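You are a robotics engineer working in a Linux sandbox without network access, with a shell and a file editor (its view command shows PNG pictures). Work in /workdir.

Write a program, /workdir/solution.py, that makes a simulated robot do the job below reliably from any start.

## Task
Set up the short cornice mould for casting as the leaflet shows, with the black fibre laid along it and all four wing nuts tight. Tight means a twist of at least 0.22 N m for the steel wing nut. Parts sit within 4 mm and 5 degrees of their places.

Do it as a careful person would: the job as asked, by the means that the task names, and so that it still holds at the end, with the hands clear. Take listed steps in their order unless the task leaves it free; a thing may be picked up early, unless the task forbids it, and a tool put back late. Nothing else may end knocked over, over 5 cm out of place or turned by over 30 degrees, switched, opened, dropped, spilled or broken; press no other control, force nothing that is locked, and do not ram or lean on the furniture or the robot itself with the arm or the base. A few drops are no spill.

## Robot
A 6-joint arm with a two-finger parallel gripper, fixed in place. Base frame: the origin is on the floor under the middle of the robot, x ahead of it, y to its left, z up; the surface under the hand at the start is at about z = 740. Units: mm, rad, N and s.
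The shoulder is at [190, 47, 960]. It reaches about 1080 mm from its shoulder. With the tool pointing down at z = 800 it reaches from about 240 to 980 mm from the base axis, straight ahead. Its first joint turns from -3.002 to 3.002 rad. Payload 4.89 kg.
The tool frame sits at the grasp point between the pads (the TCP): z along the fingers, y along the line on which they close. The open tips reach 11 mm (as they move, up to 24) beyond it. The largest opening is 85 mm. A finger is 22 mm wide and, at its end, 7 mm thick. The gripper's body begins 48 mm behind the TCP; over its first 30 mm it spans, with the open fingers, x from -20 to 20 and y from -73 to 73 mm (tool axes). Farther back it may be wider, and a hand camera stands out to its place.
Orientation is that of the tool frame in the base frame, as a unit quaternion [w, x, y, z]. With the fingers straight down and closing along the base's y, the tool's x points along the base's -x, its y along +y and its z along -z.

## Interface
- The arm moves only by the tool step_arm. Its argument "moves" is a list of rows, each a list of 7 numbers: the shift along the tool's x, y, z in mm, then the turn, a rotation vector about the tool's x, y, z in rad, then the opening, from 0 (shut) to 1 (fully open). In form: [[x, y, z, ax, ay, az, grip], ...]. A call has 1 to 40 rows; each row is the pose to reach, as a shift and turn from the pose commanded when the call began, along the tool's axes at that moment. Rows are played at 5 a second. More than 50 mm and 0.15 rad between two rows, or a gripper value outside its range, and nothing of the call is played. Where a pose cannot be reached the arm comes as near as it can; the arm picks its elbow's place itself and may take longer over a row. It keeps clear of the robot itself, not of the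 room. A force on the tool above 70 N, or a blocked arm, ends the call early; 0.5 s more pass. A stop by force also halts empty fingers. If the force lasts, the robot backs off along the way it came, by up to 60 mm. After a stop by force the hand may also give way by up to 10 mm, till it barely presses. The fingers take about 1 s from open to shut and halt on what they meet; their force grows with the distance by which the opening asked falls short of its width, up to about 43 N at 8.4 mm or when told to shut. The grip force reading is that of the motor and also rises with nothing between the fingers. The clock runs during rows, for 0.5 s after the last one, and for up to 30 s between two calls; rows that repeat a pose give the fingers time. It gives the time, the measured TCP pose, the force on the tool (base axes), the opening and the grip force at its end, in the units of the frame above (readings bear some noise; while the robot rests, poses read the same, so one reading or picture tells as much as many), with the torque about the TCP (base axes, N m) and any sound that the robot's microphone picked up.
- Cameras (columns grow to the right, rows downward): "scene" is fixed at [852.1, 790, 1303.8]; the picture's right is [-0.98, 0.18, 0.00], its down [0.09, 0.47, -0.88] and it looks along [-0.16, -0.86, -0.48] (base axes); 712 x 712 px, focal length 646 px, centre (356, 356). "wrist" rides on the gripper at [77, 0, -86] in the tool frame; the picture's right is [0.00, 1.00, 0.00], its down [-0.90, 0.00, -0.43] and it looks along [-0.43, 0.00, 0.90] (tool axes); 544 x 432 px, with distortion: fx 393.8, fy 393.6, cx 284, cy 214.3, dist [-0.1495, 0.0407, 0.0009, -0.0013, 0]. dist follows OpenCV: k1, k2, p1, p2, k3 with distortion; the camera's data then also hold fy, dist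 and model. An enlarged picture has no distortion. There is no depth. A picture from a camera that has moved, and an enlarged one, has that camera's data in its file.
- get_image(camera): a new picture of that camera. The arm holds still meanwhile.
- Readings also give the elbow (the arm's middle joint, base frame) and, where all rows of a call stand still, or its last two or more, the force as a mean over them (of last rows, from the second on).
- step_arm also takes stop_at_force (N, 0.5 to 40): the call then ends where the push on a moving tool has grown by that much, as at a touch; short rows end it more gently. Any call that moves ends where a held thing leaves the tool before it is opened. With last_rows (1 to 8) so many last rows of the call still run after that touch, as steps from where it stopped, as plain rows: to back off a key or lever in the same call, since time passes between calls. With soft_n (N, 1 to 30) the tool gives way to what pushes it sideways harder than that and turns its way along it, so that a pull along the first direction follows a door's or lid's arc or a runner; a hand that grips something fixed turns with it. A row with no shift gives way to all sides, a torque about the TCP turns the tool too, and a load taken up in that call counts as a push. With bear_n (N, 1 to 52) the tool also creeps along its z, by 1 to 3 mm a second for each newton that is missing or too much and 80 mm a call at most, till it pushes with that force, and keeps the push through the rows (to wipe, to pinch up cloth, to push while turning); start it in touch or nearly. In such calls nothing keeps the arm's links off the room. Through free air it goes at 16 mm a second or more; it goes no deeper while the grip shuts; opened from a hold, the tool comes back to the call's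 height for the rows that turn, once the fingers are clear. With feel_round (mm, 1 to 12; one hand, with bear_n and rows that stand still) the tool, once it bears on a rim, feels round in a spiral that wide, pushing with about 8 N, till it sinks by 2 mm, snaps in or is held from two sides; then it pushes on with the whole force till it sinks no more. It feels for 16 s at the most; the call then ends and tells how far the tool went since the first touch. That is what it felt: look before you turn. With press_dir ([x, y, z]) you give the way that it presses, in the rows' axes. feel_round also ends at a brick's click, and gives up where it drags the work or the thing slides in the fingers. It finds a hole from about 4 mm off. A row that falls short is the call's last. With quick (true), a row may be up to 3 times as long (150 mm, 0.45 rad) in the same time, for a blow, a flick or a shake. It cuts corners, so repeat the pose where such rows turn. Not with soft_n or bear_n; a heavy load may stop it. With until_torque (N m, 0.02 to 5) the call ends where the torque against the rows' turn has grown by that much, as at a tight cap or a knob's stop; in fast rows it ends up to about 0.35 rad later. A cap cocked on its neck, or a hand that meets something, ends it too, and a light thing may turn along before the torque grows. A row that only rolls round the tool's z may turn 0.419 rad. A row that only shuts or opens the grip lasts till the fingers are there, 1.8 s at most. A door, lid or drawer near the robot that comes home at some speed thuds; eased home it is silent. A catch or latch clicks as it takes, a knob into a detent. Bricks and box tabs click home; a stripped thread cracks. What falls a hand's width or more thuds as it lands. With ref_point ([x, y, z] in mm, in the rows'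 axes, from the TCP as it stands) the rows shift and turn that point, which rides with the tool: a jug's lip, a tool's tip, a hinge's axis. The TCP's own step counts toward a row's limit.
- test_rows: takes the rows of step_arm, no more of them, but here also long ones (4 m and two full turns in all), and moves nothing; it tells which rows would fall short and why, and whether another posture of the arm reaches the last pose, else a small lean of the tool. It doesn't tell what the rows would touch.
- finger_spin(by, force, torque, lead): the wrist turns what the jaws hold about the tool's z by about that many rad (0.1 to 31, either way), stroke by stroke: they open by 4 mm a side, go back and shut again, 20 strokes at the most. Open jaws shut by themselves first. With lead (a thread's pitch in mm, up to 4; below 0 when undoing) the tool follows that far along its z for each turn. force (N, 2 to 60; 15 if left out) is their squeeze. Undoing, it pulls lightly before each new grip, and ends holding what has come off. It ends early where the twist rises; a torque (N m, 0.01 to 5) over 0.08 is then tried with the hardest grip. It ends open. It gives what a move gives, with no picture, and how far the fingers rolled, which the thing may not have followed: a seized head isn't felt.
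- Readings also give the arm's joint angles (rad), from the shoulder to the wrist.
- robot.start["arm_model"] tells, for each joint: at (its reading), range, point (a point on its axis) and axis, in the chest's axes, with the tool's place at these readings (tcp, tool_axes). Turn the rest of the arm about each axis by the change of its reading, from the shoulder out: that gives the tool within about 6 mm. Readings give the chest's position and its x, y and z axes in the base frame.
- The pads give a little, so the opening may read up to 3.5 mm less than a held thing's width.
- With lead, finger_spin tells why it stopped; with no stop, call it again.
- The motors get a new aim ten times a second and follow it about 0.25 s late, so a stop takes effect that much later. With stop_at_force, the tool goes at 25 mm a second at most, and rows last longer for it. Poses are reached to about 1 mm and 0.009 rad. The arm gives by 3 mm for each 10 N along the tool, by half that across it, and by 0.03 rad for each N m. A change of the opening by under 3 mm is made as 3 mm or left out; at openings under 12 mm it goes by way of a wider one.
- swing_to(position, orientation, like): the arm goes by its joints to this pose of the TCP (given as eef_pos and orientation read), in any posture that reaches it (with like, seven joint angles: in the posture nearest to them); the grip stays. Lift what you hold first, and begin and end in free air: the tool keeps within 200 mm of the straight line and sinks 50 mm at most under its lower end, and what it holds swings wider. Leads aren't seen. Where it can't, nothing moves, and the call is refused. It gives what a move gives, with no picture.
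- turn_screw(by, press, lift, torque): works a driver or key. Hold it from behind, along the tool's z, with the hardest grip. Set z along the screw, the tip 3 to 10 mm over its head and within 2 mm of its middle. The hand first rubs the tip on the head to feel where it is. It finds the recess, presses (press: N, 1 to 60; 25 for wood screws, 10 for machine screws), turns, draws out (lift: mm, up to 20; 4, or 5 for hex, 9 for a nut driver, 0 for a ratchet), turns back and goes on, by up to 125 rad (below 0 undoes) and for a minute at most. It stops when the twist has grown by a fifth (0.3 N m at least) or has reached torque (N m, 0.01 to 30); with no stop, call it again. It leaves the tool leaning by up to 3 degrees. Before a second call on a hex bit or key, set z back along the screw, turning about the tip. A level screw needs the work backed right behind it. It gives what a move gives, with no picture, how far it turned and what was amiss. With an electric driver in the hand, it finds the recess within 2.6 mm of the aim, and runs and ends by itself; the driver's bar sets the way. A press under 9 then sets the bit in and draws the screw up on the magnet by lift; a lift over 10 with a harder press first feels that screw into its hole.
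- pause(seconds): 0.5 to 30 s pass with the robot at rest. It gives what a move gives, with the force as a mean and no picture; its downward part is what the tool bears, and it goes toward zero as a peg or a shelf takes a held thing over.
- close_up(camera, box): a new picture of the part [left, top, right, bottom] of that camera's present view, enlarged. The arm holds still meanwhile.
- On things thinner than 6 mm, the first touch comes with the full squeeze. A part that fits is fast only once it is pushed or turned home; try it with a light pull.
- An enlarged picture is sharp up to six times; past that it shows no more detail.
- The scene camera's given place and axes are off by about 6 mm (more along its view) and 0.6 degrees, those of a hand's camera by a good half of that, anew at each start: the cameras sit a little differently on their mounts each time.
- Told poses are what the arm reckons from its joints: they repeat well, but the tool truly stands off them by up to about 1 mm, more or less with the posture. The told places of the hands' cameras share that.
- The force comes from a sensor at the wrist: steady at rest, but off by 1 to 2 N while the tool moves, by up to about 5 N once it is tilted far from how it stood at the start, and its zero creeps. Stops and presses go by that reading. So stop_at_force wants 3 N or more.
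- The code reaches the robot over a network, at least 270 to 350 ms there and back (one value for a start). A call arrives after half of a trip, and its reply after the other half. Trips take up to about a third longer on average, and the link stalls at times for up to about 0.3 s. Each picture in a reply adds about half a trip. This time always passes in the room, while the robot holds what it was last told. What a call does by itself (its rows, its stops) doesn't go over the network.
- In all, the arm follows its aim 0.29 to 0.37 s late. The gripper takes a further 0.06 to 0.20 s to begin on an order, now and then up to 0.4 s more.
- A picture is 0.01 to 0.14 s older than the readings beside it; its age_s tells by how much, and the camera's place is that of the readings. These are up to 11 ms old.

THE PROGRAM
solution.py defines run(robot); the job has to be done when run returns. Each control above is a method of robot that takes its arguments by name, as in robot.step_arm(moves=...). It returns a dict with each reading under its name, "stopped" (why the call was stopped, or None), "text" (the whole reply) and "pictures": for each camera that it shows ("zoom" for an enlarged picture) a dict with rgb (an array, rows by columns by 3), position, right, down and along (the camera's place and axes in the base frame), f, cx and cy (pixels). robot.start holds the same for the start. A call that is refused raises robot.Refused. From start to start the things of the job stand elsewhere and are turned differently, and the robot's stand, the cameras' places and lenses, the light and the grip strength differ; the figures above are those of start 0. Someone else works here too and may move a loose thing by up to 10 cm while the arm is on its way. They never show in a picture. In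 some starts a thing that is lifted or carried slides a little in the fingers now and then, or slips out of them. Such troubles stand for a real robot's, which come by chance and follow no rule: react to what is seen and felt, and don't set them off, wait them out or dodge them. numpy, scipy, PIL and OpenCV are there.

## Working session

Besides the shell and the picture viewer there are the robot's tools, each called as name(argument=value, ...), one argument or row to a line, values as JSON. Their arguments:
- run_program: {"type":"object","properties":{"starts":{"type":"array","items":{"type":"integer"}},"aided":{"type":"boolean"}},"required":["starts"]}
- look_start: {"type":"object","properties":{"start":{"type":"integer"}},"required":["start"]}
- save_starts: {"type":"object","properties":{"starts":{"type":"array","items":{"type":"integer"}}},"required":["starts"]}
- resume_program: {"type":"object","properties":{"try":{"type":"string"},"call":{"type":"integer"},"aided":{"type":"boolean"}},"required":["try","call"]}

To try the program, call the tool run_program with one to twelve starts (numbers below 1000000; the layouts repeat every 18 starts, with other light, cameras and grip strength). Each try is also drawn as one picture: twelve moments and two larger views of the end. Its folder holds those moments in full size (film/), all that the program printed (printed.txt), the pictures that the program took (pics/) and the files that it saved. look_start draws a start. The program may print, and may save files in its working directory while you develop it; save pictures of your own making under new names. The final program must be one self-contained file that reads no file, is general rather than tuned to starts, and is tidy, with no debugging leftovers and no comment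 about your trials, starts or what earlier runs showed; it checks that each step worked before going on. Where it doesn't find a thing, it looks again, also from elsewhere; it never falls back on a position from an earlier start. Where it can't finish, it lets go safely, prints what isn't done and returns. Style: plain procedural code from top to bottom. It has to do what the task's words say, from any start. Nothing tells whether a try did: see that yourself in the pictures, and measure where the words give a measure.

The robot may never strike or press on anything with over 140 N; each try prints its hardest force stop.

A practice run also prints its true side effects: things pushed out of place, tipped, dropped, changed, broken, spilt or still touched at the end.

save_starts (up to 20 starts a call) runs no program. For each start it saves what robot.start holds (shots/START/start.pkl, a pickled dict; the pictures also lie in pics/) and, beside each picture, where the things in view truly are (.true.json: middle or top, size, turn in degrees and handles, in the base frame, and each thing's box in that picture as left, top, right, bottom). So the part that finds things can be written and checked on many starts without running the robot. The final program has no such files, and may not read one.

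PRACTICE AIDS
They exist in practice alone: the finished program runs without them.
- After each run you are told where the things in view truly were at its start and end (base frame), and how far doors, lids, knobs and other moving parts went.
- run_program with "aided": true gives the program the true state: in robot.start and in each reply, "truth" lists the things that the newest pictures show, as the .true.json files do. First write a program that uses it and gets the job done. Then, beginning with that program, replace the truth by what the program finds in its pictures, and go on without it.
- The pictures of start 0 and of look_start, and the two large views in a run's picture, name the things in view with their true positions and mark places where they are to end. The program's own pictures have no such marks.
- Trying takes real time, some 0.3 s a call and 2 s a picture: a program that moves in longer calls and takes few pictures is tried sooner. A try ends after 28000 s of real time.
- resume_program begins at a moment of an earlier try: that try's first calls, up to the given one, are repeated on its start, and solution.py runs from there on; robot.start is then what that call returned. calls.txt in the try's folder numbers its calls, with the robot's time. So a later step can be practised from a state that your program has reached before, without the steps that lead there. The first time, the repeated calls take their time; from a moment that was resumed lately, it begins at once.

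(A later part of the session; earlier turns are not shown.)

```bash
cd /workdir && cat src/h_look.py src/k_run.py x_dev.py
```

```text
# ---------------------------------------------------------------- looking round

SURE = {"rack": 0.45, "rule": 0.4, "lath": 0.42, "bridge": 0.35, "stop": 0.3, "wad": 0.62, "pin": 0.4, "nut": 0.65}


def new_thing(cell, kind, pose):
    thing = SimpleNamespace(kind=kind, pose=pose, placed=False, odd=False, examined=False, misses=[])
    cell.things.append(thing)
    return thing


def forget(cell, thing):
    cell.things = [other for other in cell.things if other is not thing]


def middle(thing):
    boxes = SHAPES[thing.kind]["boxes"]
    return carry(thing.pose, (boxes.min((0, 1)) + boxes.max((0, 1))) / 2)


def outer_points(thing):
    return carry(thing.pose, corners(SHAPES[thing.kind]["boxes"]).reshape(-1, 3))


def visit(cell, target, distance, roll=None, lean=None):
    """Take the hand camera to where it sees a point; returns whether it got there."""
    tool = vantage(cell, target, distance, roll, lean)
    return tool is not None and travel(cell, tool, None if cell.held else 85)


def find_bed(cell):
    """Find the bed, and use it to learn how the hand camera really sits on its mount."""
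    picture = cell.robot.start["pictures"]["scene"]
    spots = [pose[:3, 3] for _, _, pose in bed_guesses(as_view(picture, camera_frame(picture)))]
    spots += [cell.pivots[0] * (1, 1, 0) + turn(EZ * yaw) @ point(680, 0, TABLE) for yaw in (0, -0.7, 0.7, -1.4, 1.4)]
    for spot in spots:
        if visit(cell, spot, 520):
            first = look(cell)
            _, share, pose = bed_guesses(first)[0]
            if share > 0.76:
                break
    else:
        return False
    pose[2, 3] = TABLE + PLATE
    cell.bed = new_thing(cell, "bed", fit(SHAPES["bed"], pose, [first], (10, 10, 0, 0, 0, 0.1), (6, 3, 2))[0])
    cell.berth = new_thing(cell, "berth", cell.bed.pose)
    stops = list(zip(np.linspace(-2.7, 2.7, 8), (0.35, -0.2, 0, 0.35, -0.2, 0.35, 0, -0.2), (0, 2, 3, 1, 2, 0, 1, 3)))
    wide, close = [], []
    for roll, lean, stud in stops[::-1] if cell.joints[5] > 0 else stops:
        ends = carry(cell.bed.pose, [STUDS[stud], STUDS[stud] * (1, 1, 0)])
        if visit(cell, ends[0], 190, roll, lean):
            wide.append(look(cell))
            close.append(look(cell, ends, 25))
    play_room = (4, 4, 6, 0.01, 0.01, 0.01)
    pose, _, rough = fit(SHAPES["bed"], cell.bed.pose, [first] + wide, (10, 10, 3, 0, 0, 0.1), (16, 10, 6, 3), (), play_room)
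    views = [dict(view, eye=view["eye"] @ rough) for view in wide + close]
    cell.bed.pose, share, fine = fit(SHAPES["bed"], pose, views, (10, 10, 10, 0, 0, 0.1), (3, 2, 1, 0.6), (), play_room)
    cell.correction = rough @ fine
    cell.table = cell.bed.pose[2, 3] - PLATE
    print('bed', cell.bed.pose[:3, 3], np.degrees(heading(cell.bed.pose[:3, 0])), share, cell.correction[:3, 3])  #dbg
    return share > 0.7


def sweep(cell, nudge=0.0):
    """Pictures of the whole table."""
    views = []
    for x, y in ((-150, -150), (-450, -150), (-450, 130), (-170, 100), (170, 100), (450, 150), (450, -130), (150, -150)):
        if visit(cell, carry(cell.bed.pose, (x + nudge, y + nudge, -PLATE)), 400):
            views.append(look(cell))
        if y == 100 and visit(cell, carry(cell.bed.pose, (0.6 * x, 230, 120)), 380, lean=-0.2):
            views.append(look(cell))
    return views


def gather(cell, views, grid):
    """Find whatever is still missing; returns whether all things are known."""
    for kind, count in COUNTS.items():
        while sum(thing.kind == kind for thing in cell.things) < count:
            score, share, pose = find(cell, kind, views, grid)
            print('  found', kind, round(float(score), 2), round(float(share), 2), (inverse(cell.bed.pose) @ pose)[:3, 3], 'up', pose[2, :3])  #dbg
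            if score < SURE[kind] or share < 0.45:
                break
            new_thing(cell, kind, pose)
    return all(sum(thing.kind == kind for thing in cell.things) == count for kind, count in COUNTS.items())


def whole_table(cell):
    return chart(cell.bed.pose @ shift(0, 40, -PLATE), (660, 340), 2)


def survey(cell):
    """Find the leaflet and every loose thing, looking again from elsewhere for any that is missing."""
    views = []
    for nudge in (0, 60, -60):
        views += sweep(cell, nudge)
        cell.wood = wood_colour(cell.bed.pose, views)
        if cell.berth:
            pose, share = find_leaflet(cell, views)
            print('leaflet', (inverse(cell.bed.pose) @ pose)[:3, 3], share)  #dbg
            if share > 0.7:
                forget(cell, cell.berth)
                cell.berth = None
                new_thing(cell, "leaflet", pose)
        if gather(cell, views, whole_table(cell)):
            return


def orbit(cell, target, distance, points=None, margin=0):
    """Pictures of a spot from three sides, enlarged to some points if any are given."""
    rolls = (2.1, 0, -2.1) if cell.joints[5] > 0 else (-2.1, 0, 2.1)
    return [look(cell, points, margin) for roll in rolls if visit(cell, target, distance, roll, -0.2)]


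def record_mould(cell):
    """Keep pictures of the mould, on which a wing nut that has fallen shows only as a change."""
    cell.before = [view for x in (-100, 100) for view in orbit(cell, carry(cell.bed.pose, (x, 0, 20)), 290)]


def mould_changes(cell, thing):
    views = [(look(cell), before) for before in cell.before if travel(cell, before["tool"], 85)]
    return [layer_of(view, novelty(view, before, cell.bed.pose[2, 3] + 25) * (0.3 + 0.7 * tint(cell, view, "nut")),
                     masks(cell, ("nut",), thing)) for view, before in views]


def searches(cell, thing):
    """Layers and grids in which to look for a thing: near where it was, on the mould, and all over the table."""
    spot, alike = np.r_[middle(thing)[:2], cell.table], masks(cell, lookalikes(thing.kind), thing)
    known = masks(cell, SHAPES, thing) if thing.kind == "nut" else alike
    yield layers(cell, orbit(cell, spot, 380), thing.kind, known), chart(frame(spot), (280, 280), 2.5)
    if thing.kind == "nut" and cell.before:
        yield mould_changes(cell, thing), chart(cell.bed.pose @ shift(0, 0, -PLATE), (240, 140), 2.5)
    for nudge, left_out in ((0, known), (60, alike)):
        yield layers(cell, sweep(cell, nudge), thing.kind, left_out), whole_table(cell)


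def sightings(cell, thing):
    """Poses at which a thing seems to lie, each looked at closely, with the share of its outline that was found."""
    length, cell.relief = np.ptp(skin(thing.kind), axis=0).max(), relief(cell, thing)
    for stack, grid in searches(cell, thing):
        for guess, score in suspects(cell, thing, stack, grid) if stack else ():
            print('    suspect', (inverse(cell.bed.pose) @ guess)[:3, 3], round(float(score), 2))  #dbg
            if score < 0.33:
                break
            points = carry(guess, skin(thing.kind))
            views = orbit(cell, points.mean(0), 170 + 0.5 * length, points, 15)
            close = layers(cell, views, thing.kind, masks(cell, lookalikes(thing.kind), thing))
            yield recognise(cell, thing, guess, stack + close, views)


def look_again(cell, thing):
    """Find a thing anew that isn't where it was, or as it was; returns whether it was found."""
    print('  look again', thing.kind)  #dbg
    rise(cell)
    best, (least, sure) = 0.0, {"wad": (0.5, 0.62), "nut": (0.7, 0.78)}.get(thing.kind, (0.6, 0.75))
    for pose, share in sightings(cell, thing):
        print('    seen', round(share, 2), (inverse(cell.bed.pose) @ pose)[:3, 3], 'up', np.round(pose[2, :3], 2).tolist(), 'yaw', round(np.degrees(heading((inverse(cell.bed.pose) @ pose)[:3, 0]))))  #dbg
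        if share > best:
            best, found = share, pose
        if best > sure:
            break
    if best < least:
        forget(cell, thing)
        return False
    thing.pose, thing.odd, thing.examined = levelled(thing.kind, found), True, True
    return True


def levelled(kind, pose):
    """The pose set straight, where it is nearly so."""
    up = pose[:3, np.argmax(abs(pose[2, :3]))]
    slant = np.cross(up * np.sign(up[2]), EZ)
    if np.linalg.norm(slant) > {"wad": 0.15, "nut": 0.06, "pin": 0.03}.get(kind, 0.012):
        return pose
    centre = frame(carry(pose, skin(kind).mean(0)))
    return centre @ frame(axes=turn(slant)) @ inverse(centre) @ pose


def rise(cell):
    """Lift the hand, and what it holds, above all that stands on the table."""
    height, others = max(0, cell.table + CRUISE + 10 - lowest(carried(cell, cell.aim, cell.width))), surroundings(cell)
    while height < 120 and gap(carried(cell, moved(cell.aim, height * EZ), cell.width), others) < 10:
        height += 10
    if height > 1:
        go(cell, above(cell, cell.aim, height), step=25)


def presence(cell, thing, view):
    """How far a picture shows a thing's colour where it should be; None if that spot is out of sight."""
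    boxes = SHAPES[thing.kind]["boxes"]
    shares = np.linspace(0.15, 0.85, 9)[:, None, None]
    centres, lengths = boxes.mean(1), (boxes[:, 1] - boxes[:, 0]) * EX
    points = carry(thing.pose, (centres + (shares - 0.5) * lengths).reshape(-1, 3))
    pixels, depth = project(view, points)
    seen = in_picture(view, pixels, 4) & (depth > 30)
    for pose, solid, grow in view["blockers"] + blockers(cell, thing):
        back = inverse(pose)
        seen &= ~hidden(carry(back, view["eye"][:3, 3]), carry(back, points), solid, grow + 1)
    if seen.sum() < max(4, 0.2 * len(points)):
        return None
    blur = int(4 * view["f"] / depth.mean()) + 1
    return sample(cv2.dilate(tint(cell, view, thing.kind), np.ones((blur, blur))), pixels[seen]).mean()


def strays(cell, view, target):
    """The loose things round a target that a picture shows not to be where they were."""
    near = [thing for thing in cell.things if thing.kind in COUNTS and not thing.placed and not thing.examined
            and gap(bulk(thing), solids(frame(middle(target)), box(1, 1, 1)[None]), 200) < 170]
    levels = [(presence(cell, thing, view), thing) for thing in near]
    print('    presence', [(t.kind, round(float(v), 2)) for v, t in levels if v is not None and v < 0.6])  #dbg
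    return [thing for level, thing in levels if level is not None and level < 0.25]


def refit(cell, thing, views):
    """Measure a thing that lies loose; returns whether the pictures show it as it was."""
    pose, share = settle(cell, thing.kind, thing.pose, views, (6, 3, 2, 1), thing)
    if thing.kind == "pin":
        free, better, _ = fit(SHAPES["pin"], thing.pose, views, (3, 3, 3, 0.1, 0.1, 0.1), (5, 3, 2, 1), blockers(cell, thing))
        if better > share + 0.08:
            pose, share = free, better
    print('    refit', thing.kind, round(share, 2), (inverse(thing.pose) @ pose)[:3, 3], 1000 * turn_of(inverse(thing.pose) @ pose))  #dbg
    if share > (0.65 if thing.kind == "wad" else 0.79):
        thing.pose = pose
        return True
    return thing.examined and share > 0.4 and apart(pose, thing.pose)[0] < 3


def sight_held(cell, view):
    """The pose in which a picture shows the held thing, which may have slid or swung between the pads."""
    thing, closing = cell.held, abs(cell.grasp[:3, 1])
    form = SHAPES[thing.kind]
    if thing.kind == "wad" and closing[1] > 0.9:
        form = dict(form, body=form["body"] * (1, min(1, (cell.width + 2.5) / 42), 1))
    expected = cell.tool @ inverse(cell.grasp)
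    expected = moved(expected, cell.depth_error * unit(expected[:3, 3] - view["eye"][:3, 3]))
    give = np.r_[0.6 + 4 * (1 - closing), 0.015 + 0.1 * closing + 0.15 * EZ * (thing.kind == "wad")]
    pose, share, _ = fit(form, expected, [view], give * 0.4, (2, 1, 0.6))
    pads = cell.tool @ shift(0, 0, tip(cell.width) - 10)
    for swing, reach in ((0, 4), (0, 9), (-0.12, 6), (0.12, 6), (-0.25, 6), (0.25, 6), (-0.4, 6), (0.4, 6)):
        if share < 0.85 and (thing.kind != "wad" or share < 0.5 and not swing):
            start = pads @ spin(EY, swing) @ inverse(pads) @ expected
            slid, better, _ = fit(form, start, [view], give, (reach, reach * 0.6, 2, 1, 0.6))
            if better > share + 0.07:
                pose, share = slid, better
    print('    in hand', thing.kind, round(share, 2), (inverse(expected) @ pose)[:3, 3], 1000 * turn_of(inverse(expected) @ pose), 'w', cell.width)  #dbg
    if apart(pose, expected)[0] > 2.6 or apart(pose, expected)[1] > 0.05: print('    SLID', thing.kind, cell.robot.n, round(share, 2), (pose - expected)[:3, 3], 1000 * turn_of(inverse(expected) @ pose))  #dbg
    return pose if share > 0.45 else expected


def learn_depth(cell):
    """One picture tells a small thing's distance poorly: learn its error while the thing still rests."""
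    cell.depth_error = 0.0
    if cell.held.kind in ("nut", "pin", "wad"):
        view = look(cell, outer_points(cell.held), 14)
        eye, resting_at = view["eye"][:3, 3], (cell.tool @ inverse(cell.grasp))[:3, 3]
        for _ in range(2):
            cell.depth_error = np.linalg.norm(sight_held(cell, view)[:3, 3] - eye) - np.linalg.norm(resting_at - eye)
        print('    depth error', cell.depth_error)  #dbg


def measure_grasp(cell, view=None):
    """Measure how the thing sits in the fingers."""
    thing = cell.held
    view = view or look(cell, outer_points(thing), 14)
    pose = sight_held(cell, view)
    thing.pose = moved(pose, -cell.depth_error * unit(pose[:3, 3] - view["eye"][:3, 3]))
    cell.grasp = inverse(thing.pose) @ cell.tool

# ---------------------------------------------------------------- the job

def hemmed_in(cell, places):
    """The loose things that lie where an earlier part is to go, or could no longer be taken when their turn comes."""
    later, stuck = SimpleNamespace(**vars(cell)), []
    kinds = list(dict.fromkeys(place.kind for place in places))
    for step, kind in enumerate(kinds):
        built = [SimpleNamespace(kind=place.kind, pose=cell.bed.pose @ place.pose) for place in places if place.kind in kinds[:step]]
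        for thing in [thing for thing in cell.things if thing.kind == kind]:
            later.things = built + [other for other in cell.things if other.kind not in kinds[:step + 1]]
            if any(gap(bulk(thing), bulk(part)) < 2 for part in built) or plan_pick(later, thing) is None:
                stuck.append(thing)
    return stuck


def prepare(cell, places):
    if not find_bed(cell):
        return False
    survey(cell)
    for thing in hemmed_in(cell, places):
        fetch(cell, thing)
    return True


def take_off(cell, place):
    """Take a part off the mould again; returns whether that worked."""
    thing = place.thing
    place.done = thing.placed = False
    for _ in range(3):
        if on_mould(cell, thing):
            fetch(cell, thing)
    return not on_mould(cell, thing)


def on_mould(cell, thing):
    known = any(other is thing for other in cell.things)
    return known and (abs(carry(inverse(cell.bed.pose), middle(thing))[:2]) < (200, 100)).all()


def dig_out(cell, places):
    """Get at a part that has fallen into the mould, by taking off what covers it; returns whether that worked."""
    covers = [place for place in places[::-1] if place.done and place.kind in ("pin", "bridge", "lath")]
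    for thing in [thing for thing in cell.things if thing.odd and not thing.placed and on_mould(cell, thing)]:
        for count in range(1, len(covers) + 1):
            if plan_pick(without(cell, [place.thing for place in covers[:count]]), thing, fetching=True):
                return all(take_off(cell, place) for place in covers[:count]) and fetch(cell, thing)
    return False


def review(cell, places):
    """Check that the parts which merely lie on the mould are still in place; where not, they are to be laid anew."""
    cell.shaken = False
    for number, place in enumerate(places):
        if place.done and place.kind in ("wad", "lath") and not inspect(cell, place, place.thing, 1.4):
            place.done = place.thing.placed = False
            place.thing.odd = True
            for later in places[:number:-1]:
                if later.done and later.kind != place.kind:
                    take_off(cell, later)


def build(cell, places):
    """Fill the places in their order. Where one can't be filled, that is tried anew before giving up."""
    failures = 0
    for _ in range(len(places) + 16):
        place = next((place for place in places if not place.done), None)
        if place is None or failures > 2:
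            return
        checkpoint(cell, places, place)  #dbg
        place.done = fasten(cell, place) if place.kind == "nut" else fill(cell, place)
        if not place.done and not dig_out(cell, places):
            print('FAILED', place.name)  #dbg
            failures += 1
        if cell.shaken or all(place.done for place in places):
            review(cell, places)


def run(robot):
    cell, places = connect(robot), mould()
    if prepare(cell, places):
        build(cell, places)
    if cell.held:
        park(cell)
    go(cell, above(cell, cell.aim, 120))
    missing = [place.name for place in places if not place.done]
    print("Not done: " + ", ".join(missing) if missing else "The mould is set up.")

# ---- dev wrapper
import pickle, os, json, time, traceback
np.set_printoptions(suppress=True, precision=1, linewidth=250)
class Proxy:
    def __init__(s, robot, n=0): s.r=robot; s.n=n; s.start=robot.start; s.Refused=robot.Refused; s.t=0
    def __getattr__(s, name):
        f=getattr(s.r,name)
        def call(**k):
            s.n+=1; r=f(**k); s.t=r.get('time_s',s.t)
            if name=='close_up': print('      [pic',s.n,']',end='')
            if r.get('stopped') and 'stop_at_force' not in k and 'until_torque' not in k: print('    STOPPED',s.n,r['stopped'])
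            for l in r.get('text','').split('\n'):
                if 'sound' in l.lower() or 'heard' in l.lower() or 'thud' in l.lower(): print('    SOUND',s.n,l[:200])
            return r
        return call
CFG=json.load(open('/workdir/cfg.json'))
def save(cell,places,tag):
    r=cell.robot; cell.robot=None
    pickle.dump((cell,places,r.n),open(f'state_{r.n:04d}_{tag}.pkl','wb')); cell.robot=r
    print(f'== {tag} call {r.n} t={r.t:.0f} cpu={time.process_time():.0f}',flush=True)
class Until(Exception): pass
def checkpoint(cell,places,place):
    save(cell,places,place.name.replace(' ','_')); DROP['place']=place.name
    if place.name==CFG.get('until'): raise Until
DROP={'rng':None,'left':None,'done':set(),'place':'', 'held':None}
_play=play
def play(cell, poses, opening=None, **options):
    if cell.held is not DROP['held']:
        DROP['held']=cell.held; DROP['left']=None
        if cell.held and DROP['place'] not in DROP['done'] and DROP['rng'].random()<CFG.get('drop',{}).get(cell.held.kind,0):
            DROP['left']=int(DROP['rng'].integers(*CFG.get('rows',(4,24))))
    if cell.held and DROP['left'] is not None and not options and opening is None:
        if DROP['left']<len(poses):
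            k=DROP['left']; DROP['left']=None; DROP['done'].add(DROP['place']); was=cell.opening
            if k: _play(cell,poses[:k])
            print('    INJECT',cell.held.kind,(inverse(cell.bed.pose)@cell.tool@inverse(cell.grasp))[:3,3])
            _play(cell,[poses[k]]*2,min(85,cell.width+22)); _play(cell,[poses[k]]*3,was)
            return False
        DROP['left']-=len(poses)
    return _play(cell,poses,opening,**options)
_run=run; _connect=connect; _mould=mould; _prepare=prepare
def run(robot):
    global connect,mould,prepare
    if CFG.get('state'):
        cell,places,n=pickle.load(open(CFG['state'],'rb')); cell.robot=Proxy(robot,n); note(cell,robot.start)
        connect=lambda r:cell; mould=lambda:places; prepare=lambda c,p:True
    if CFG.get('skip'):
        mould=lambda:[p for p in _mould() if p.kind not in CFG['skip']]
    DROP['rng']=np.random.default_rng(int(abs(sum(robot.start['eef_pos']))*10)+CFG.get('seed',0))
    import sys
    out=sys.stdout; sys.stdout=open('log.txt','w',buffering=1)
    try: _run(Proxy(robot))
    except Until: print('until')
    except Exception: print(traceback.format_exc())
    sys.stdout=out
    L=open('log.txt').read().split('\n')
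    print('\n'.join(l.strip()[:60] for l in L[:-2] if any(k in l for k in ('LOST','Error','FAILED')))[-200:]); print(L[-2][:120])
```

```bash
cd /workdir && cat src/i_handle.py src/j_nut.py
```

```text
# ---------------------------------------------------------------- picking and placing

WAD_GRIP = 27.0


def pick(cell, plan):
    """Take a thing as planned and lift it; returns whether it is in the hand."""
    thing, grasp = plan.thing, plan.grasp
    print('  pick', thing.kind, 'cost', round(plan.cost, 1), 'at', (inverse(cell.bed.pose) @ thing.pose)[:3, 3], 'open', plan.opening, 'lean', round(grasp.lean, 2), 'G', grasp.pose[:3, 3], grasp.pose[:3, 2])  #dbg
    planned, views = thing.pose, []
    if thing.kind == "pin" and visit(cell, middle(thing), 200, lean=-0.25):
        views = [look(cell, outer_points(thing), 12)] * 2
    hover, _ = approach(cell, thing, closing_pose(cell, thing, grasp), plan.opening)
    if not travel(cell, hover, plan.opening):
        return retire(cell, thing)
    wide = look(cell)
    lost = strays(cell, wide, thing)
    if not lost and not refit(cell, thing, views + [wide if thing.kind in ("rule", "lath") else look(cell, outer_points(thing))]):
        lost = [thing]
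    for other in lost:
        look_again(cell, other)
    if lost or apart(planned, thing.pose)[1] > 0.3:
        return False
    tool = closing_pose(cell, thing, grasp)
    hover, near = approach(cell, thing, tool, plan.opening)
    if not go(cell, near, step=20):
        return retire(cell, thing)
    trim(cell, near, (0, 0, 40))
    arrived = go(cell, moved(cell.aim, tool[:3, 3] - near[:3, 3]), stop_at_force=5)
    print('    down', arrived, (inverse(tool) @ cell.tool)[:3, 3], cell.force)  #dbg
    if not arrived and apart(cell.tool, tool)[0] > 2.5:
        thing.misses.append(tool)
        go(cell, near)
        return retire(cell, thing)
    jaws(cell, WAD_GRIP if thing.kind == "wad" else 0)
    print('    shut', cell.width, cell.squeeze, cell.force)  #dbg
    least = cell.opening + 2 if grasp.rough or thing.kind == "wad" else grasp.width - 6
    if not least < cell.width < grasp.width + (12 if grasp.rough else 4):
        thing.misses.append(tool)
        jaws(cell, plan.opening)
        go(cell, near)
        return retire(cell, thing)
    held = grasp.pose if grasp.lean else inverse(thing.pose) @ cell.tool
    cell.held, cell.gripped = thing, cell.width
    cell.grasp = held if grasp.rough else squared(held, grasp.pose)
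    learn_depth(cell)
    go(cell, moved(cell.aim, 15 * EZ), step=5)
    rise(cell)
    return holding(cell)


def squared(held, planned):
    """The grasp once the pads have centred the thing and turned it flat against them."""
    change = inverse(planned) @ held
    return planned @ frame(change[:3, 3] * (1, 0, 1), turn(turn_of(change) * EY))


def retire(cell, thing):
    """After a failed approach: find the thing anew."""
    print('    retire', cell.stopped)  #dbg
    look_again(cell, thing)
    return False


def gripping(cell):
    return cell.width > max(cell.gripped - 6, cell.opening + 1.5)


def holding(cell, view=None):
    """Check the grasp. A thing that has turned in the fingers is put down; one that has slipped out is looked for."""
    thing = cell.held
    thing.pose = cell.tool @ inverse(cell.grasp)
    if gripping(cell):
        measure_grasp(cell, view)
        return True
    jaws(cell, cell.opening)
    print('    LOST', thing.kind, cell.width, (inverse(cell.bed.pose) @ thing.pose)[:3, 3])  #dbg
    if cell.width > cell.opening + 2:
        cell.gripped = cell.width
        rise(cell)
        park(cell)
    else:
        cell.held, cell.shaken = None, True
        thing.pose = moved(thing.pose, EZ * (cell.table - outer_points(thing)[:, 2].min()))
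        look_again(cell, thing)
    return False


def bring(cell, goal, height):
    """Carry the held thing to a height over a goal; returns whether it got there."""
    for _ in range(3):
        arrived = travel(cell, above(cell, goal @ cell.grasp, height))
        if not holding(cell):
            return False
        if arrived:
            return True
        height += 25
    return False


def let_go(cell, pose):
    """Open the fingers a little and draw them off a thing that rests at a pose."""
    thing = cell.held
    jaws(cell, cell.gripped + (13 if thing.kind == "wad" else 9))
    thing.pose, thing.examined, thing.misses, cell.held = pose, False, [], None
    hover, near = approach(cell, thing, cell.aim, cell.opening)
    play(cell, line(cell.aim, near, 10) + line(near, hover, 20) + [hover])


def set_down(cell, goals):
    """Put the held thing down at the best of some poses; returns whether it got there."""
    thing = cell.held
    choice = best_goal(cell, thing.kind, cell.grasp, cell.gripped, goals, surroundings(cell, floor=-3))
    if choice is None:
        return False
    goal = choice[1]
    if not bring(cell, goal, max(30, cell.table + CRUISE - lowest(solids(goal, SHAPES[thing.kind]["boxes"])))):
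        return False
    go(cell, moved(goal @ cell.grasp, 10 * EZ), step=15)
    if not holding(cell):
        return False
    if thing.kind in BARS:
        trim(cell, moved(goal @ cell.grasp, 6 * EZ))
    lower(cell, goal, 0.3, 3)
    let_go(cell, frame(np.r_[(cell.tool @ inverse(cell.grasp))[:2, 3], goal[2, 3]], goal[:3, :3]))
    return True


def park(cell):
    """Put the held thing on a free spot of the table, or, failing that, down where it is."""
    thing = cell.held
    parked = any(set_down(cell, goals) or not cell.held for goals in parking(cell, thing))
    if not parked:
        go(cell, moved(cell.aim, -250 * EZ), step=5, stop_at_force=4)
        let_go(cell, cell.tool @ inverse(cell.grasp))
    if not thing.examined and (thing.kind in ("nut", "pin") or not parked):
        look_again(cell, thing)


def plan_fetch(cell, thing):
    return next(filter(None, (plan_pick(cell, thing, goals, True) for goals in parking(cell, thing))), None)


def without(cell, things):
    """The cell as it would be with some things gone."""
    return SimpleNamespace(**{**vars(cell), "things": [one for one in cell.things if all(one is not gone for gone in things)]})


def obstacle(cell, thing, cost):
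    """A loose neighbour without which a thing could be taken at less than some cost, if there is one."""
    near = [(gap(bulk(thing), bulk(other), 150), other) for other in cell.things
            if other.kind in ENTRY and other is not thing and not other.placed]
    for distance, other in sorted(near, key=lambda pair: pair[0])[:4]:
        plan = distance < 150 and plan_pick(without(cell, [other]), thing, fetching=True)
        if plan and plan.cost < cost:
            return other
    return None


def fetch(cell, thing, make_room=True):
    """Carry a thing to where it is easier to take, after what is in the way; returns whether there was a way to do that."""
    plan = plan_fetch(cell, thing)
    if make_room and (plan is None or plan.cost > FETCH + 8):
        other = obstacle(cell, thing, plan.cost - 2 if plan else np.inf)
        if other and fetch(cell, other, False):
            plan = plan_fetch(cell, thing)
    print('  fetch', thing.kind, bool(plan))  #dbg
    if plan and pick(cell, plan):
        park(cell)
    return plan is not None


def take(cell, kind, goals):
    """Get a loose thing of a kind into the hand, held so that it can be let go at one of the goals.

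    One that has been moved or dropped comes first, as it may lie in the way.
    """
    for _ in range(16):
        loose = [thing for thing in cell.things if thing.kind == kind and not thing.placed]
        if not loose:
            if not look_again(cell, new_thing(cell, kind, cell.bed.pose @ shift(0, 0, -PLATE))):
                return False
            continue
        for group in ([thing for thing in loose if thing.odd], loose):
            plans = [plan for plan in (plan_pick(cell, thing, goals(thing)) for thing in group) if plan]
            if plans and pick(cell, min(plans, key=lambda plan: plan.cost)):
                return True
            if plans or any(fetch(cell, thing) for thing in group):
                break
        else:
            return False
    return False


def align(cell, place, height):
    """Hold the thing at a height over its seat, as measured in one picture with what it is to rest on."""
    thing = cell.held
    for _ in range(2):
        tool = moved(seat(cell, place), height * EZ) @ cell.grasp
        go(cell, tool, step=15)
        thing.pose = cell.tool @ inverse(cell.grasp)
        view = look(cell, np.vstack([outer_points(thing), carry(seat(cell, place), (0, 0, 20))]), 20)
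        if not holding(cell, view):
            return False
        for under in [under.thing for under, _ in place.rests]:
            pose, share, _ = fit(SHAPES[under.kind], under.pose, [view], (0.4, 0.4, 0.2, 0, 0, 0.002), (1.5, 0.8), blockers(cell, under))
            print('    under', under.kind, round(share, 2), (inverse(under.pose) @ pose)[:3, 3])  #dbg
            if share > 0.6:
                under.pose = pose
        distance, angle = apart(tool, moved(seat(cell, place), height * EZ) @ cell.grasp)
        if distance < 2 and angle < 0.02:
            break
    trim(cell, moved(seat(cell, place), height * EZ) @ cell.grasp, inverse(cell.grasp)[:3, 3])
    print('    aligned', (inverse(seat(cell, place)) @ cell.tool @ inverse(cell.grasp))[:3, 3], 1000 * turn_of(inverse(seat(cell, place)) @ cell.tool @ inverse(cell.grasp)))  #dbg
    return True


def height_over(cell, goal):
    return (cell.tool @ inverse(cell.grasp))[2, 3] - goal[2, 3]


def lower(cell, goal, height, force):
    """Lower the held thing till it is at a height over a goal, or touches; returns how high it then is."""
    go(cell, moved(cell.aim, (height - height_over(cell, goal)) * EZ), step=2.5, stop_at_force=force)
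    print('    lower', height, (inverse(goal) @ cell.tool @ inverse(cell.grasp))[:3, 3], cell.force, cell.moment, bool(cell.stopped))  #dbg
    return height_over(cell, goal)


def insert(cell, place):
    """Put the held thing into its seat; returns whether it was let go there."""
    thing, entry = cell.held, ENTRY[place.kind]
    choice = best_goal(cell, thing.kind, cell.grasp, cell.gripped, variants(thing.kind, seat(cell, place)), surroundings(cell))
    if choice is None:
        return False
    cell.grasp = inverse(seat(cell, place)) @ choice[1] @ cell.grasp
    if not bring(cell, seat(cell, place), entry + 35):
        return False
    for _ in range(3):
        if not align(cell, place, entry + 7):
            return False
        goal, upright = seat(cell, place), cell.aim[:3, :3]
        room = place_cost(cell, thing.kind, cell.grasp, cell.gripped, goal, surroundings(cell))
        if room is None:
            break
        height = lower(cell, goal, room[1] - 1.5 * (room[1] == 0), 3.5)
        if not gripping(cell):
            return holding(cell)
        if entry and height > max(entry - 5, room[1] + 2):
            play(cell, [cell.aim] * 3, bear_n=6, feel_round=3, press_dir=(-cell.aim[2, :3]).tolist())
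            print('    felt', (inverse(goal) @ cell.tool @ inverse(cell.grasp))[:3, 3], cell.force, cell.text[-300:].split('\n')[-1])  #dbg
            go(cell, frame(cell.tool[:3, 3], upright))
            if not holding(cell):
                return False
            height = max(carry(thing.pose, [x * EX for _, x in place.rests] + [0 * EX])[:, 2]) - goal[2, 3]
        if entry and room[1] + 2 < height < entry - 3:
            height = lower(cell, goal, room[1], 7)
        if not entry or height < max(room[1] + 2.5, entry - 25):
            let_go(cell, goal)
            return True
        go(cell, frame(cell.tool[:3, 3] + (entry + 7 - height) * EZ, upright), step=8)
    rise(cell)
    return False


def seated(cell, place, thing, slack=1.0):
    """Whether a thing is at its place. A wad's height is hard to tell."""
    error = inverse(cell.bed.pose @ place.pose) @ nearest_variant(thing.kind, thing.pose, cell.bed.pose @ place.pose)
    offset = error[:3, 3] * (1, 1, 0.3 if thing.kind == "wad" else 1)
    return np.linalg.norm(offset) < 3.2 * slack and abs(heading(error[:3, 0])) < 0.06 * slack and error[2, 2] > 0.98


def inspect(cell, place, thing, slack=1.0):
    """Measure a thing at its place; returns whether it sits there."""
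    thing.pose = nearest_variant(thing.kind, thing.pose, cell.bed.pose @ place.pose)
    views = [look(cell, outer_points(thing), 15)]
    if visit(cell, middle(thing), 300 if thing.kind in ("rule", "lath") else 190, lean=0.3):
        views.append(look(cell, outer_points(thing), 15))
    give = (3, 3, 1, 0.1, 0.05, 0.1) if thing.kind == "wad" else (3, 1.5, 0.4, 0.01, 0.002, 0.01)
    pose, share, _ = fit(SHAPES[thing.kind], thing.pose, views, give, (5, 3, 2, 1), blockers(cell, thing))
    if share < 0.85 and thing.kind != "wad":
        raised, better, _ = fit(SHAPES[thing.kind], moved(thing.pose, 5 * EZ), views, (3, 2, 6, 0.03, 0.05, 0.01),
                                (9, 5, 3, 2, 1), blockers(cell, thing))
        print('    raised', round(share, 2), round(better, 2), (inverse(cell.bed.pose @ place.pose) @ raised)[:3, 3])  #dbg
        if better > share + 0.08:
            pose, share = raised, better
    error = inverse(cell.bed.pose @ place.pose) @ pose  #dbg
    print('    inspect', place.name, round(share, 2), error[:3, 3], np.degrees(turn_of(error)))  #dbg
    if share > 0.7:
        thing.pose = grooved(cell, pose, views, thing) if thing.kind == "rule" else pose
    elif look_again(cell, thing):
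        thing.pose = nearest_variant(thing.kind, thing.pose, cell.bed.pose @ place.pose)
    else:
        return False
    return seated(cell, place, thing, slack)


def fill(cell, place):
    """Get a thing to its place, trying again where that fails."""
    for _ in range(6):
        if not take(cell, place.kind, lambda thing: variants(place.kind, seat(cell, place))):
            return False
        thing = cell.held
        if not insert(cell, place) and cell.held:
            park(cell)
        elif seated(cell, place, thing, 2) and inspect(cell, place, thing):
            thing.placed, place.thing = True, thing
            return True
        thing.odd = True
    return False

# ---------------------------------------------------------------- wing nuts

LEAD, WRIST_END, HUB, HUB_GRIP, SNUG, TIGHT = 1.25, 2.8, 14.0, 3.5, 0.15, 0.42


def nut_goals(cell, place, thing):
    """A nut that lies is first stood on a side rule; one that stands goes on its stud."""
    if not stands_up(thing):
        return stands(cell)
    return [(0, moved(seat(cell, place), (STUD_TOP - RULE_TOP) * EZ) @ spin(EZ, yaw)) for yaw in np.arange(4) * np.pi / 2]


def on_axis(cell, spot, roll):
    """The tool straight down at a spot, with the wrist at a given angle."""
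    joints = solve(cell, frame(spot) @ DOWN, 0)
    return frame(spot) @ DOWN @ spin(EZ, roll - joints[5])


def roll_by(cell, angle, sink=0.0, step=0.4, **options):
    """Turn the tool about its own axis, or about that of the nut that it holds, while it sinks. Above zero tightens."""
    count = int(np.ceil(abs(angle) / step))
    axis = inverse(cell.grasp) @ DOWN if cell.held else np.eye(4)
    poses = [moved(cell.aim @ axis @ spin(EZ, angle * k / count) @ inverse(axis), -sink * k / count * EZ)
             for k in range(1, count + 1)]
    done = True
    for first in range(0, count, int(3 / step)):
        done = done and play(cell, poses[first:first + int(3 / step)], **options)
    return done


def start_thread(cell, place):
    """Set the held nut on its stud and turn it till it has caught; returns whether it has."""
    top = moved(seat(cell, place), (STUD_TOP - RULE_TOP) * EZ)
    goal = on_axis(cell, carry(top, cell.grasp[2, 3] * EZ), -WRIST_END) @ inverse(cell.grasp)
    goal = frame(top[:3, 3]) @ spin(EZ, heading(goal[:3, 0]))
    if not bring(cell, goal, 30):
        return False
    for attempt in range(4):
        go(cell, moved(goal, 6 * EZ) @ cell.grasp, step=12)
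        if not holding(cell):
            return False
        if cell.grasp[2, 2] > -0.995 or cell.gripped - cell.width > 1.3:
            break
        aside = 0.7 * bool(attempt) * turn(EZ * 2.1 * attempt) @ EX
        trim(cell, moved(goal, 6 * EZ + aside) @ cell.grasp, inverse(cell.grasp)[:3, 3])
        print('    nut over', (inverse(top) @ cell.tool @ inverse(cell.grasp))[:3, 3], 'j6', cell.joints[5])  #dbg
        free = cell.force
        lower(cell, goal, -4, 3)
        for _ in range(3):
            if cell.force[2] - free[2] < 1.8:
                play(cell, [moved(cell.aim, -EZ)] * 3)
        print('    pressed', height_over(cell, goal), cell.force - free)  #dbg
        if roll_by(cell, 2 * WRIST_END, 2 * WRIST_END * LEAD / (2 * np.pi), 0.13, until_torque=0.2):
            play(cell, [cell.aim] * 2)
            print('    turned', (inverse(top) @ cell.tool @ inverse(cell.grasp))[:3, 3], cell.force - free, cell.moment)  #dbg
            for lift in (2, 1, 1):
                play(cell, [moved(cell.aim, lift * EZ)] * 3)
                print('    pull', height_over(cell, goal), cell.force - free)  #dbg
                if free[2] - cell.force[2] > 2.5:
                    play(cell, [frame(cell.tool[:3, 3] - EZ, cell.aim[:3, :3])] * 2)
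                    return True
        print('    not caught', cell.stopped)  #dbg
        roll_by(cell, -WRIST_END - cell.joints[5], -2, 0.13)
    rise(cell)
    return False


def grip_hub(cell, thing):
    """Roll the open hand back and shut it on a nut's hub, with the wings between the pads; returns whether it holds."""
    lowest_roll = -WRIST_END + 0.1
    tool = moved(thing.pose @ DOWN, (HUB_GRIP + tip(HUB)) * EZ)
    roll = lowest_roll + (solve(cell, tool, 0)[5] - lowest_roll) % np.pi
    jaws(cell, 48)
    roll_by(cell, roll - cell.joints[5])
    trim(cell, frame(tool[:3, 3], cell.aim[:3, :3]))
    cell.untwisted = cell.moment[2]
    play(cell, [cell.aim] * 2, 0)
    print('    hub', cell.width, 'j6', round(cell.joints[5], 2), 'tips', round(cell.tool[2, 3] - tip(HUB) - thing.pose[2, 3], 1), cell.force, cell.moment)  #dbg
    return abs(cell.width - HUB) < 4


def see_nut(cell, thing):
    """Measure how high a nut sits on its stud and how it is turned; returns whether it is there."""
    view = look(cell, outer_points(thing), 10)
    fits = [fit(SHAPES["nut"], thing.pose @ spin(EZ, yaw), [view], (0.5, 0.5, 1, 0, 0, 0.3), (3, 2, 1, 0.6))
            for yaw in np.arange(8) * np.pi / 8]
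    pose, share, _ = max(fits, key=lambda option: option[1])
    print('    see nut', round(share, 2), (inverse(thing.pose) @ pose)[:3, 3], 1000 * turn_of(inverse(thing.pose) @ pose))  #dbg
    if share > 0.5:
        thing.pose = frame(np.r_[thing.pose[:2, 3], pose[2, 3]], pose[:3, :3])
    return share > 0.5


def tighten(cell):
    """Turn on in small steps till the twist is reached or the grip gives; returns the greatest twist."""
    twist = most = cell.moment[2] - cell.untwisted
    while most - 0.1 < twist < TIGHT and cell.joints[5] < WRIST_END + 0.1 and abs(cell.width - HUB) < 4:
        play(cell, [cell.aim @ spin(EZ, np.clip(0.7 * (TIGHT - twist), 0.05, 0.12))] * 2)
        twist = cell.moment[2] - cell.untwisted
        most = max(most, twist)
        print('      tighten', round(twist, 3), round(cell.joints[5], 2), cell.width)  #dbg
    return most


def run_down(cell, place, thing):
    """Turn a nut down its stud, half a turn at a time, and tighten it; returns whether it is tight."""
    home = seat(cell, place)[:3, 3]
    for _ in range(16):
        if not grip_hub(cell, thing):
            return False
        roll = cell.joints[5]
        twist = 0.0 if roll_by(cell, WRIST_END - roll, 0, 0.2, until_torque=SNUG) else tighten(cell)
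        turned = cell.joints[5] - roll
        thing.pose = thing.pose @ spin(EZ, -turned)
        thing.pose[2, 3] = max(home[2], thing.pose[2, 3] - turned * LEAD / (2 * np.pi))
        print('    stroke', round(turned, 2), 'z', round(thing.pose[2, 3] - home[2], 1), 'twist', round(twist, 3), round(cell.moment[2] - cell.untwisted, 3), cell.force)  #dbg
        if twist >= TIGHT - 0.06:
            return True
    return False


def screw_home(cell, place):
    """Run a nut that has caught down its stud; returns whether it is tight and seen to sit on the rule."""
    thing, home = place.thing, seat(cell, place)[:3, 3]
    over = on_axis(cell, thing.pose[:3, 3] + 60 * EZ, -WRIST_END)
    if apart(cell.aim, over)[0] > 45 and not travel(cell, over, 48):
        return False
    tight = run_down(cell, place, thing)
    jaws(cell, 48)
    go(cell, moved(cell.aim, 35 * EZ), step=12)
    if see_nut(cell, thing):
        return tight and thing.pose[2, 3] < home[2] + 2.5
    if look_again(cell, thing) and np.linalg.norm(thing.pose[:2, 3] - home[:2]) < 3 and stands_up(thing):
        thing.pose = frame(np.r_[home[:2], thing.pose[2, 3]]) @ spin(EZ, heading(thing.pose[:3, 0]))
    else:
        thing.placed, place.thing = False, None
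    return False


def fasten(cell, place):
    """Get a wing nut on to its stud and tight."""
    if not cell.before:
        record_mould(cell)
    for _ in range(10):
        if place.thing:
            if screw_home(cell, place):
                return True
            continue
        if not take(cell, "nut", lambda thing: nut_goals(cell, place, thing)):
            return False
        thing = cell.held
        if not stands_up(thing):
            if set_down(cell, stands(cell)):
                spot = np.r_[thing.pose[:2, 3], cell.bed.pose[2, 3] + RULE_TOP]
                thing.pose, thing.odd = frame(spot) @ spin(EZ, heading(thing.pose[:3, 0])), True
        elif start_thread(cell, place):
            spot = seat(cell, place)[:3, 3] + (STUD_TOP - RULE_TOP - 1.1) * EZ
            thing.pose = frame(spot) @ spin(EZ, heading((cell.tool @ inverse(cell.grasp))[:3, 0]))
            cell.held, thing.placed, place.thing = None, True, thing
        if cell.held:
            park(cell)
    return False
```

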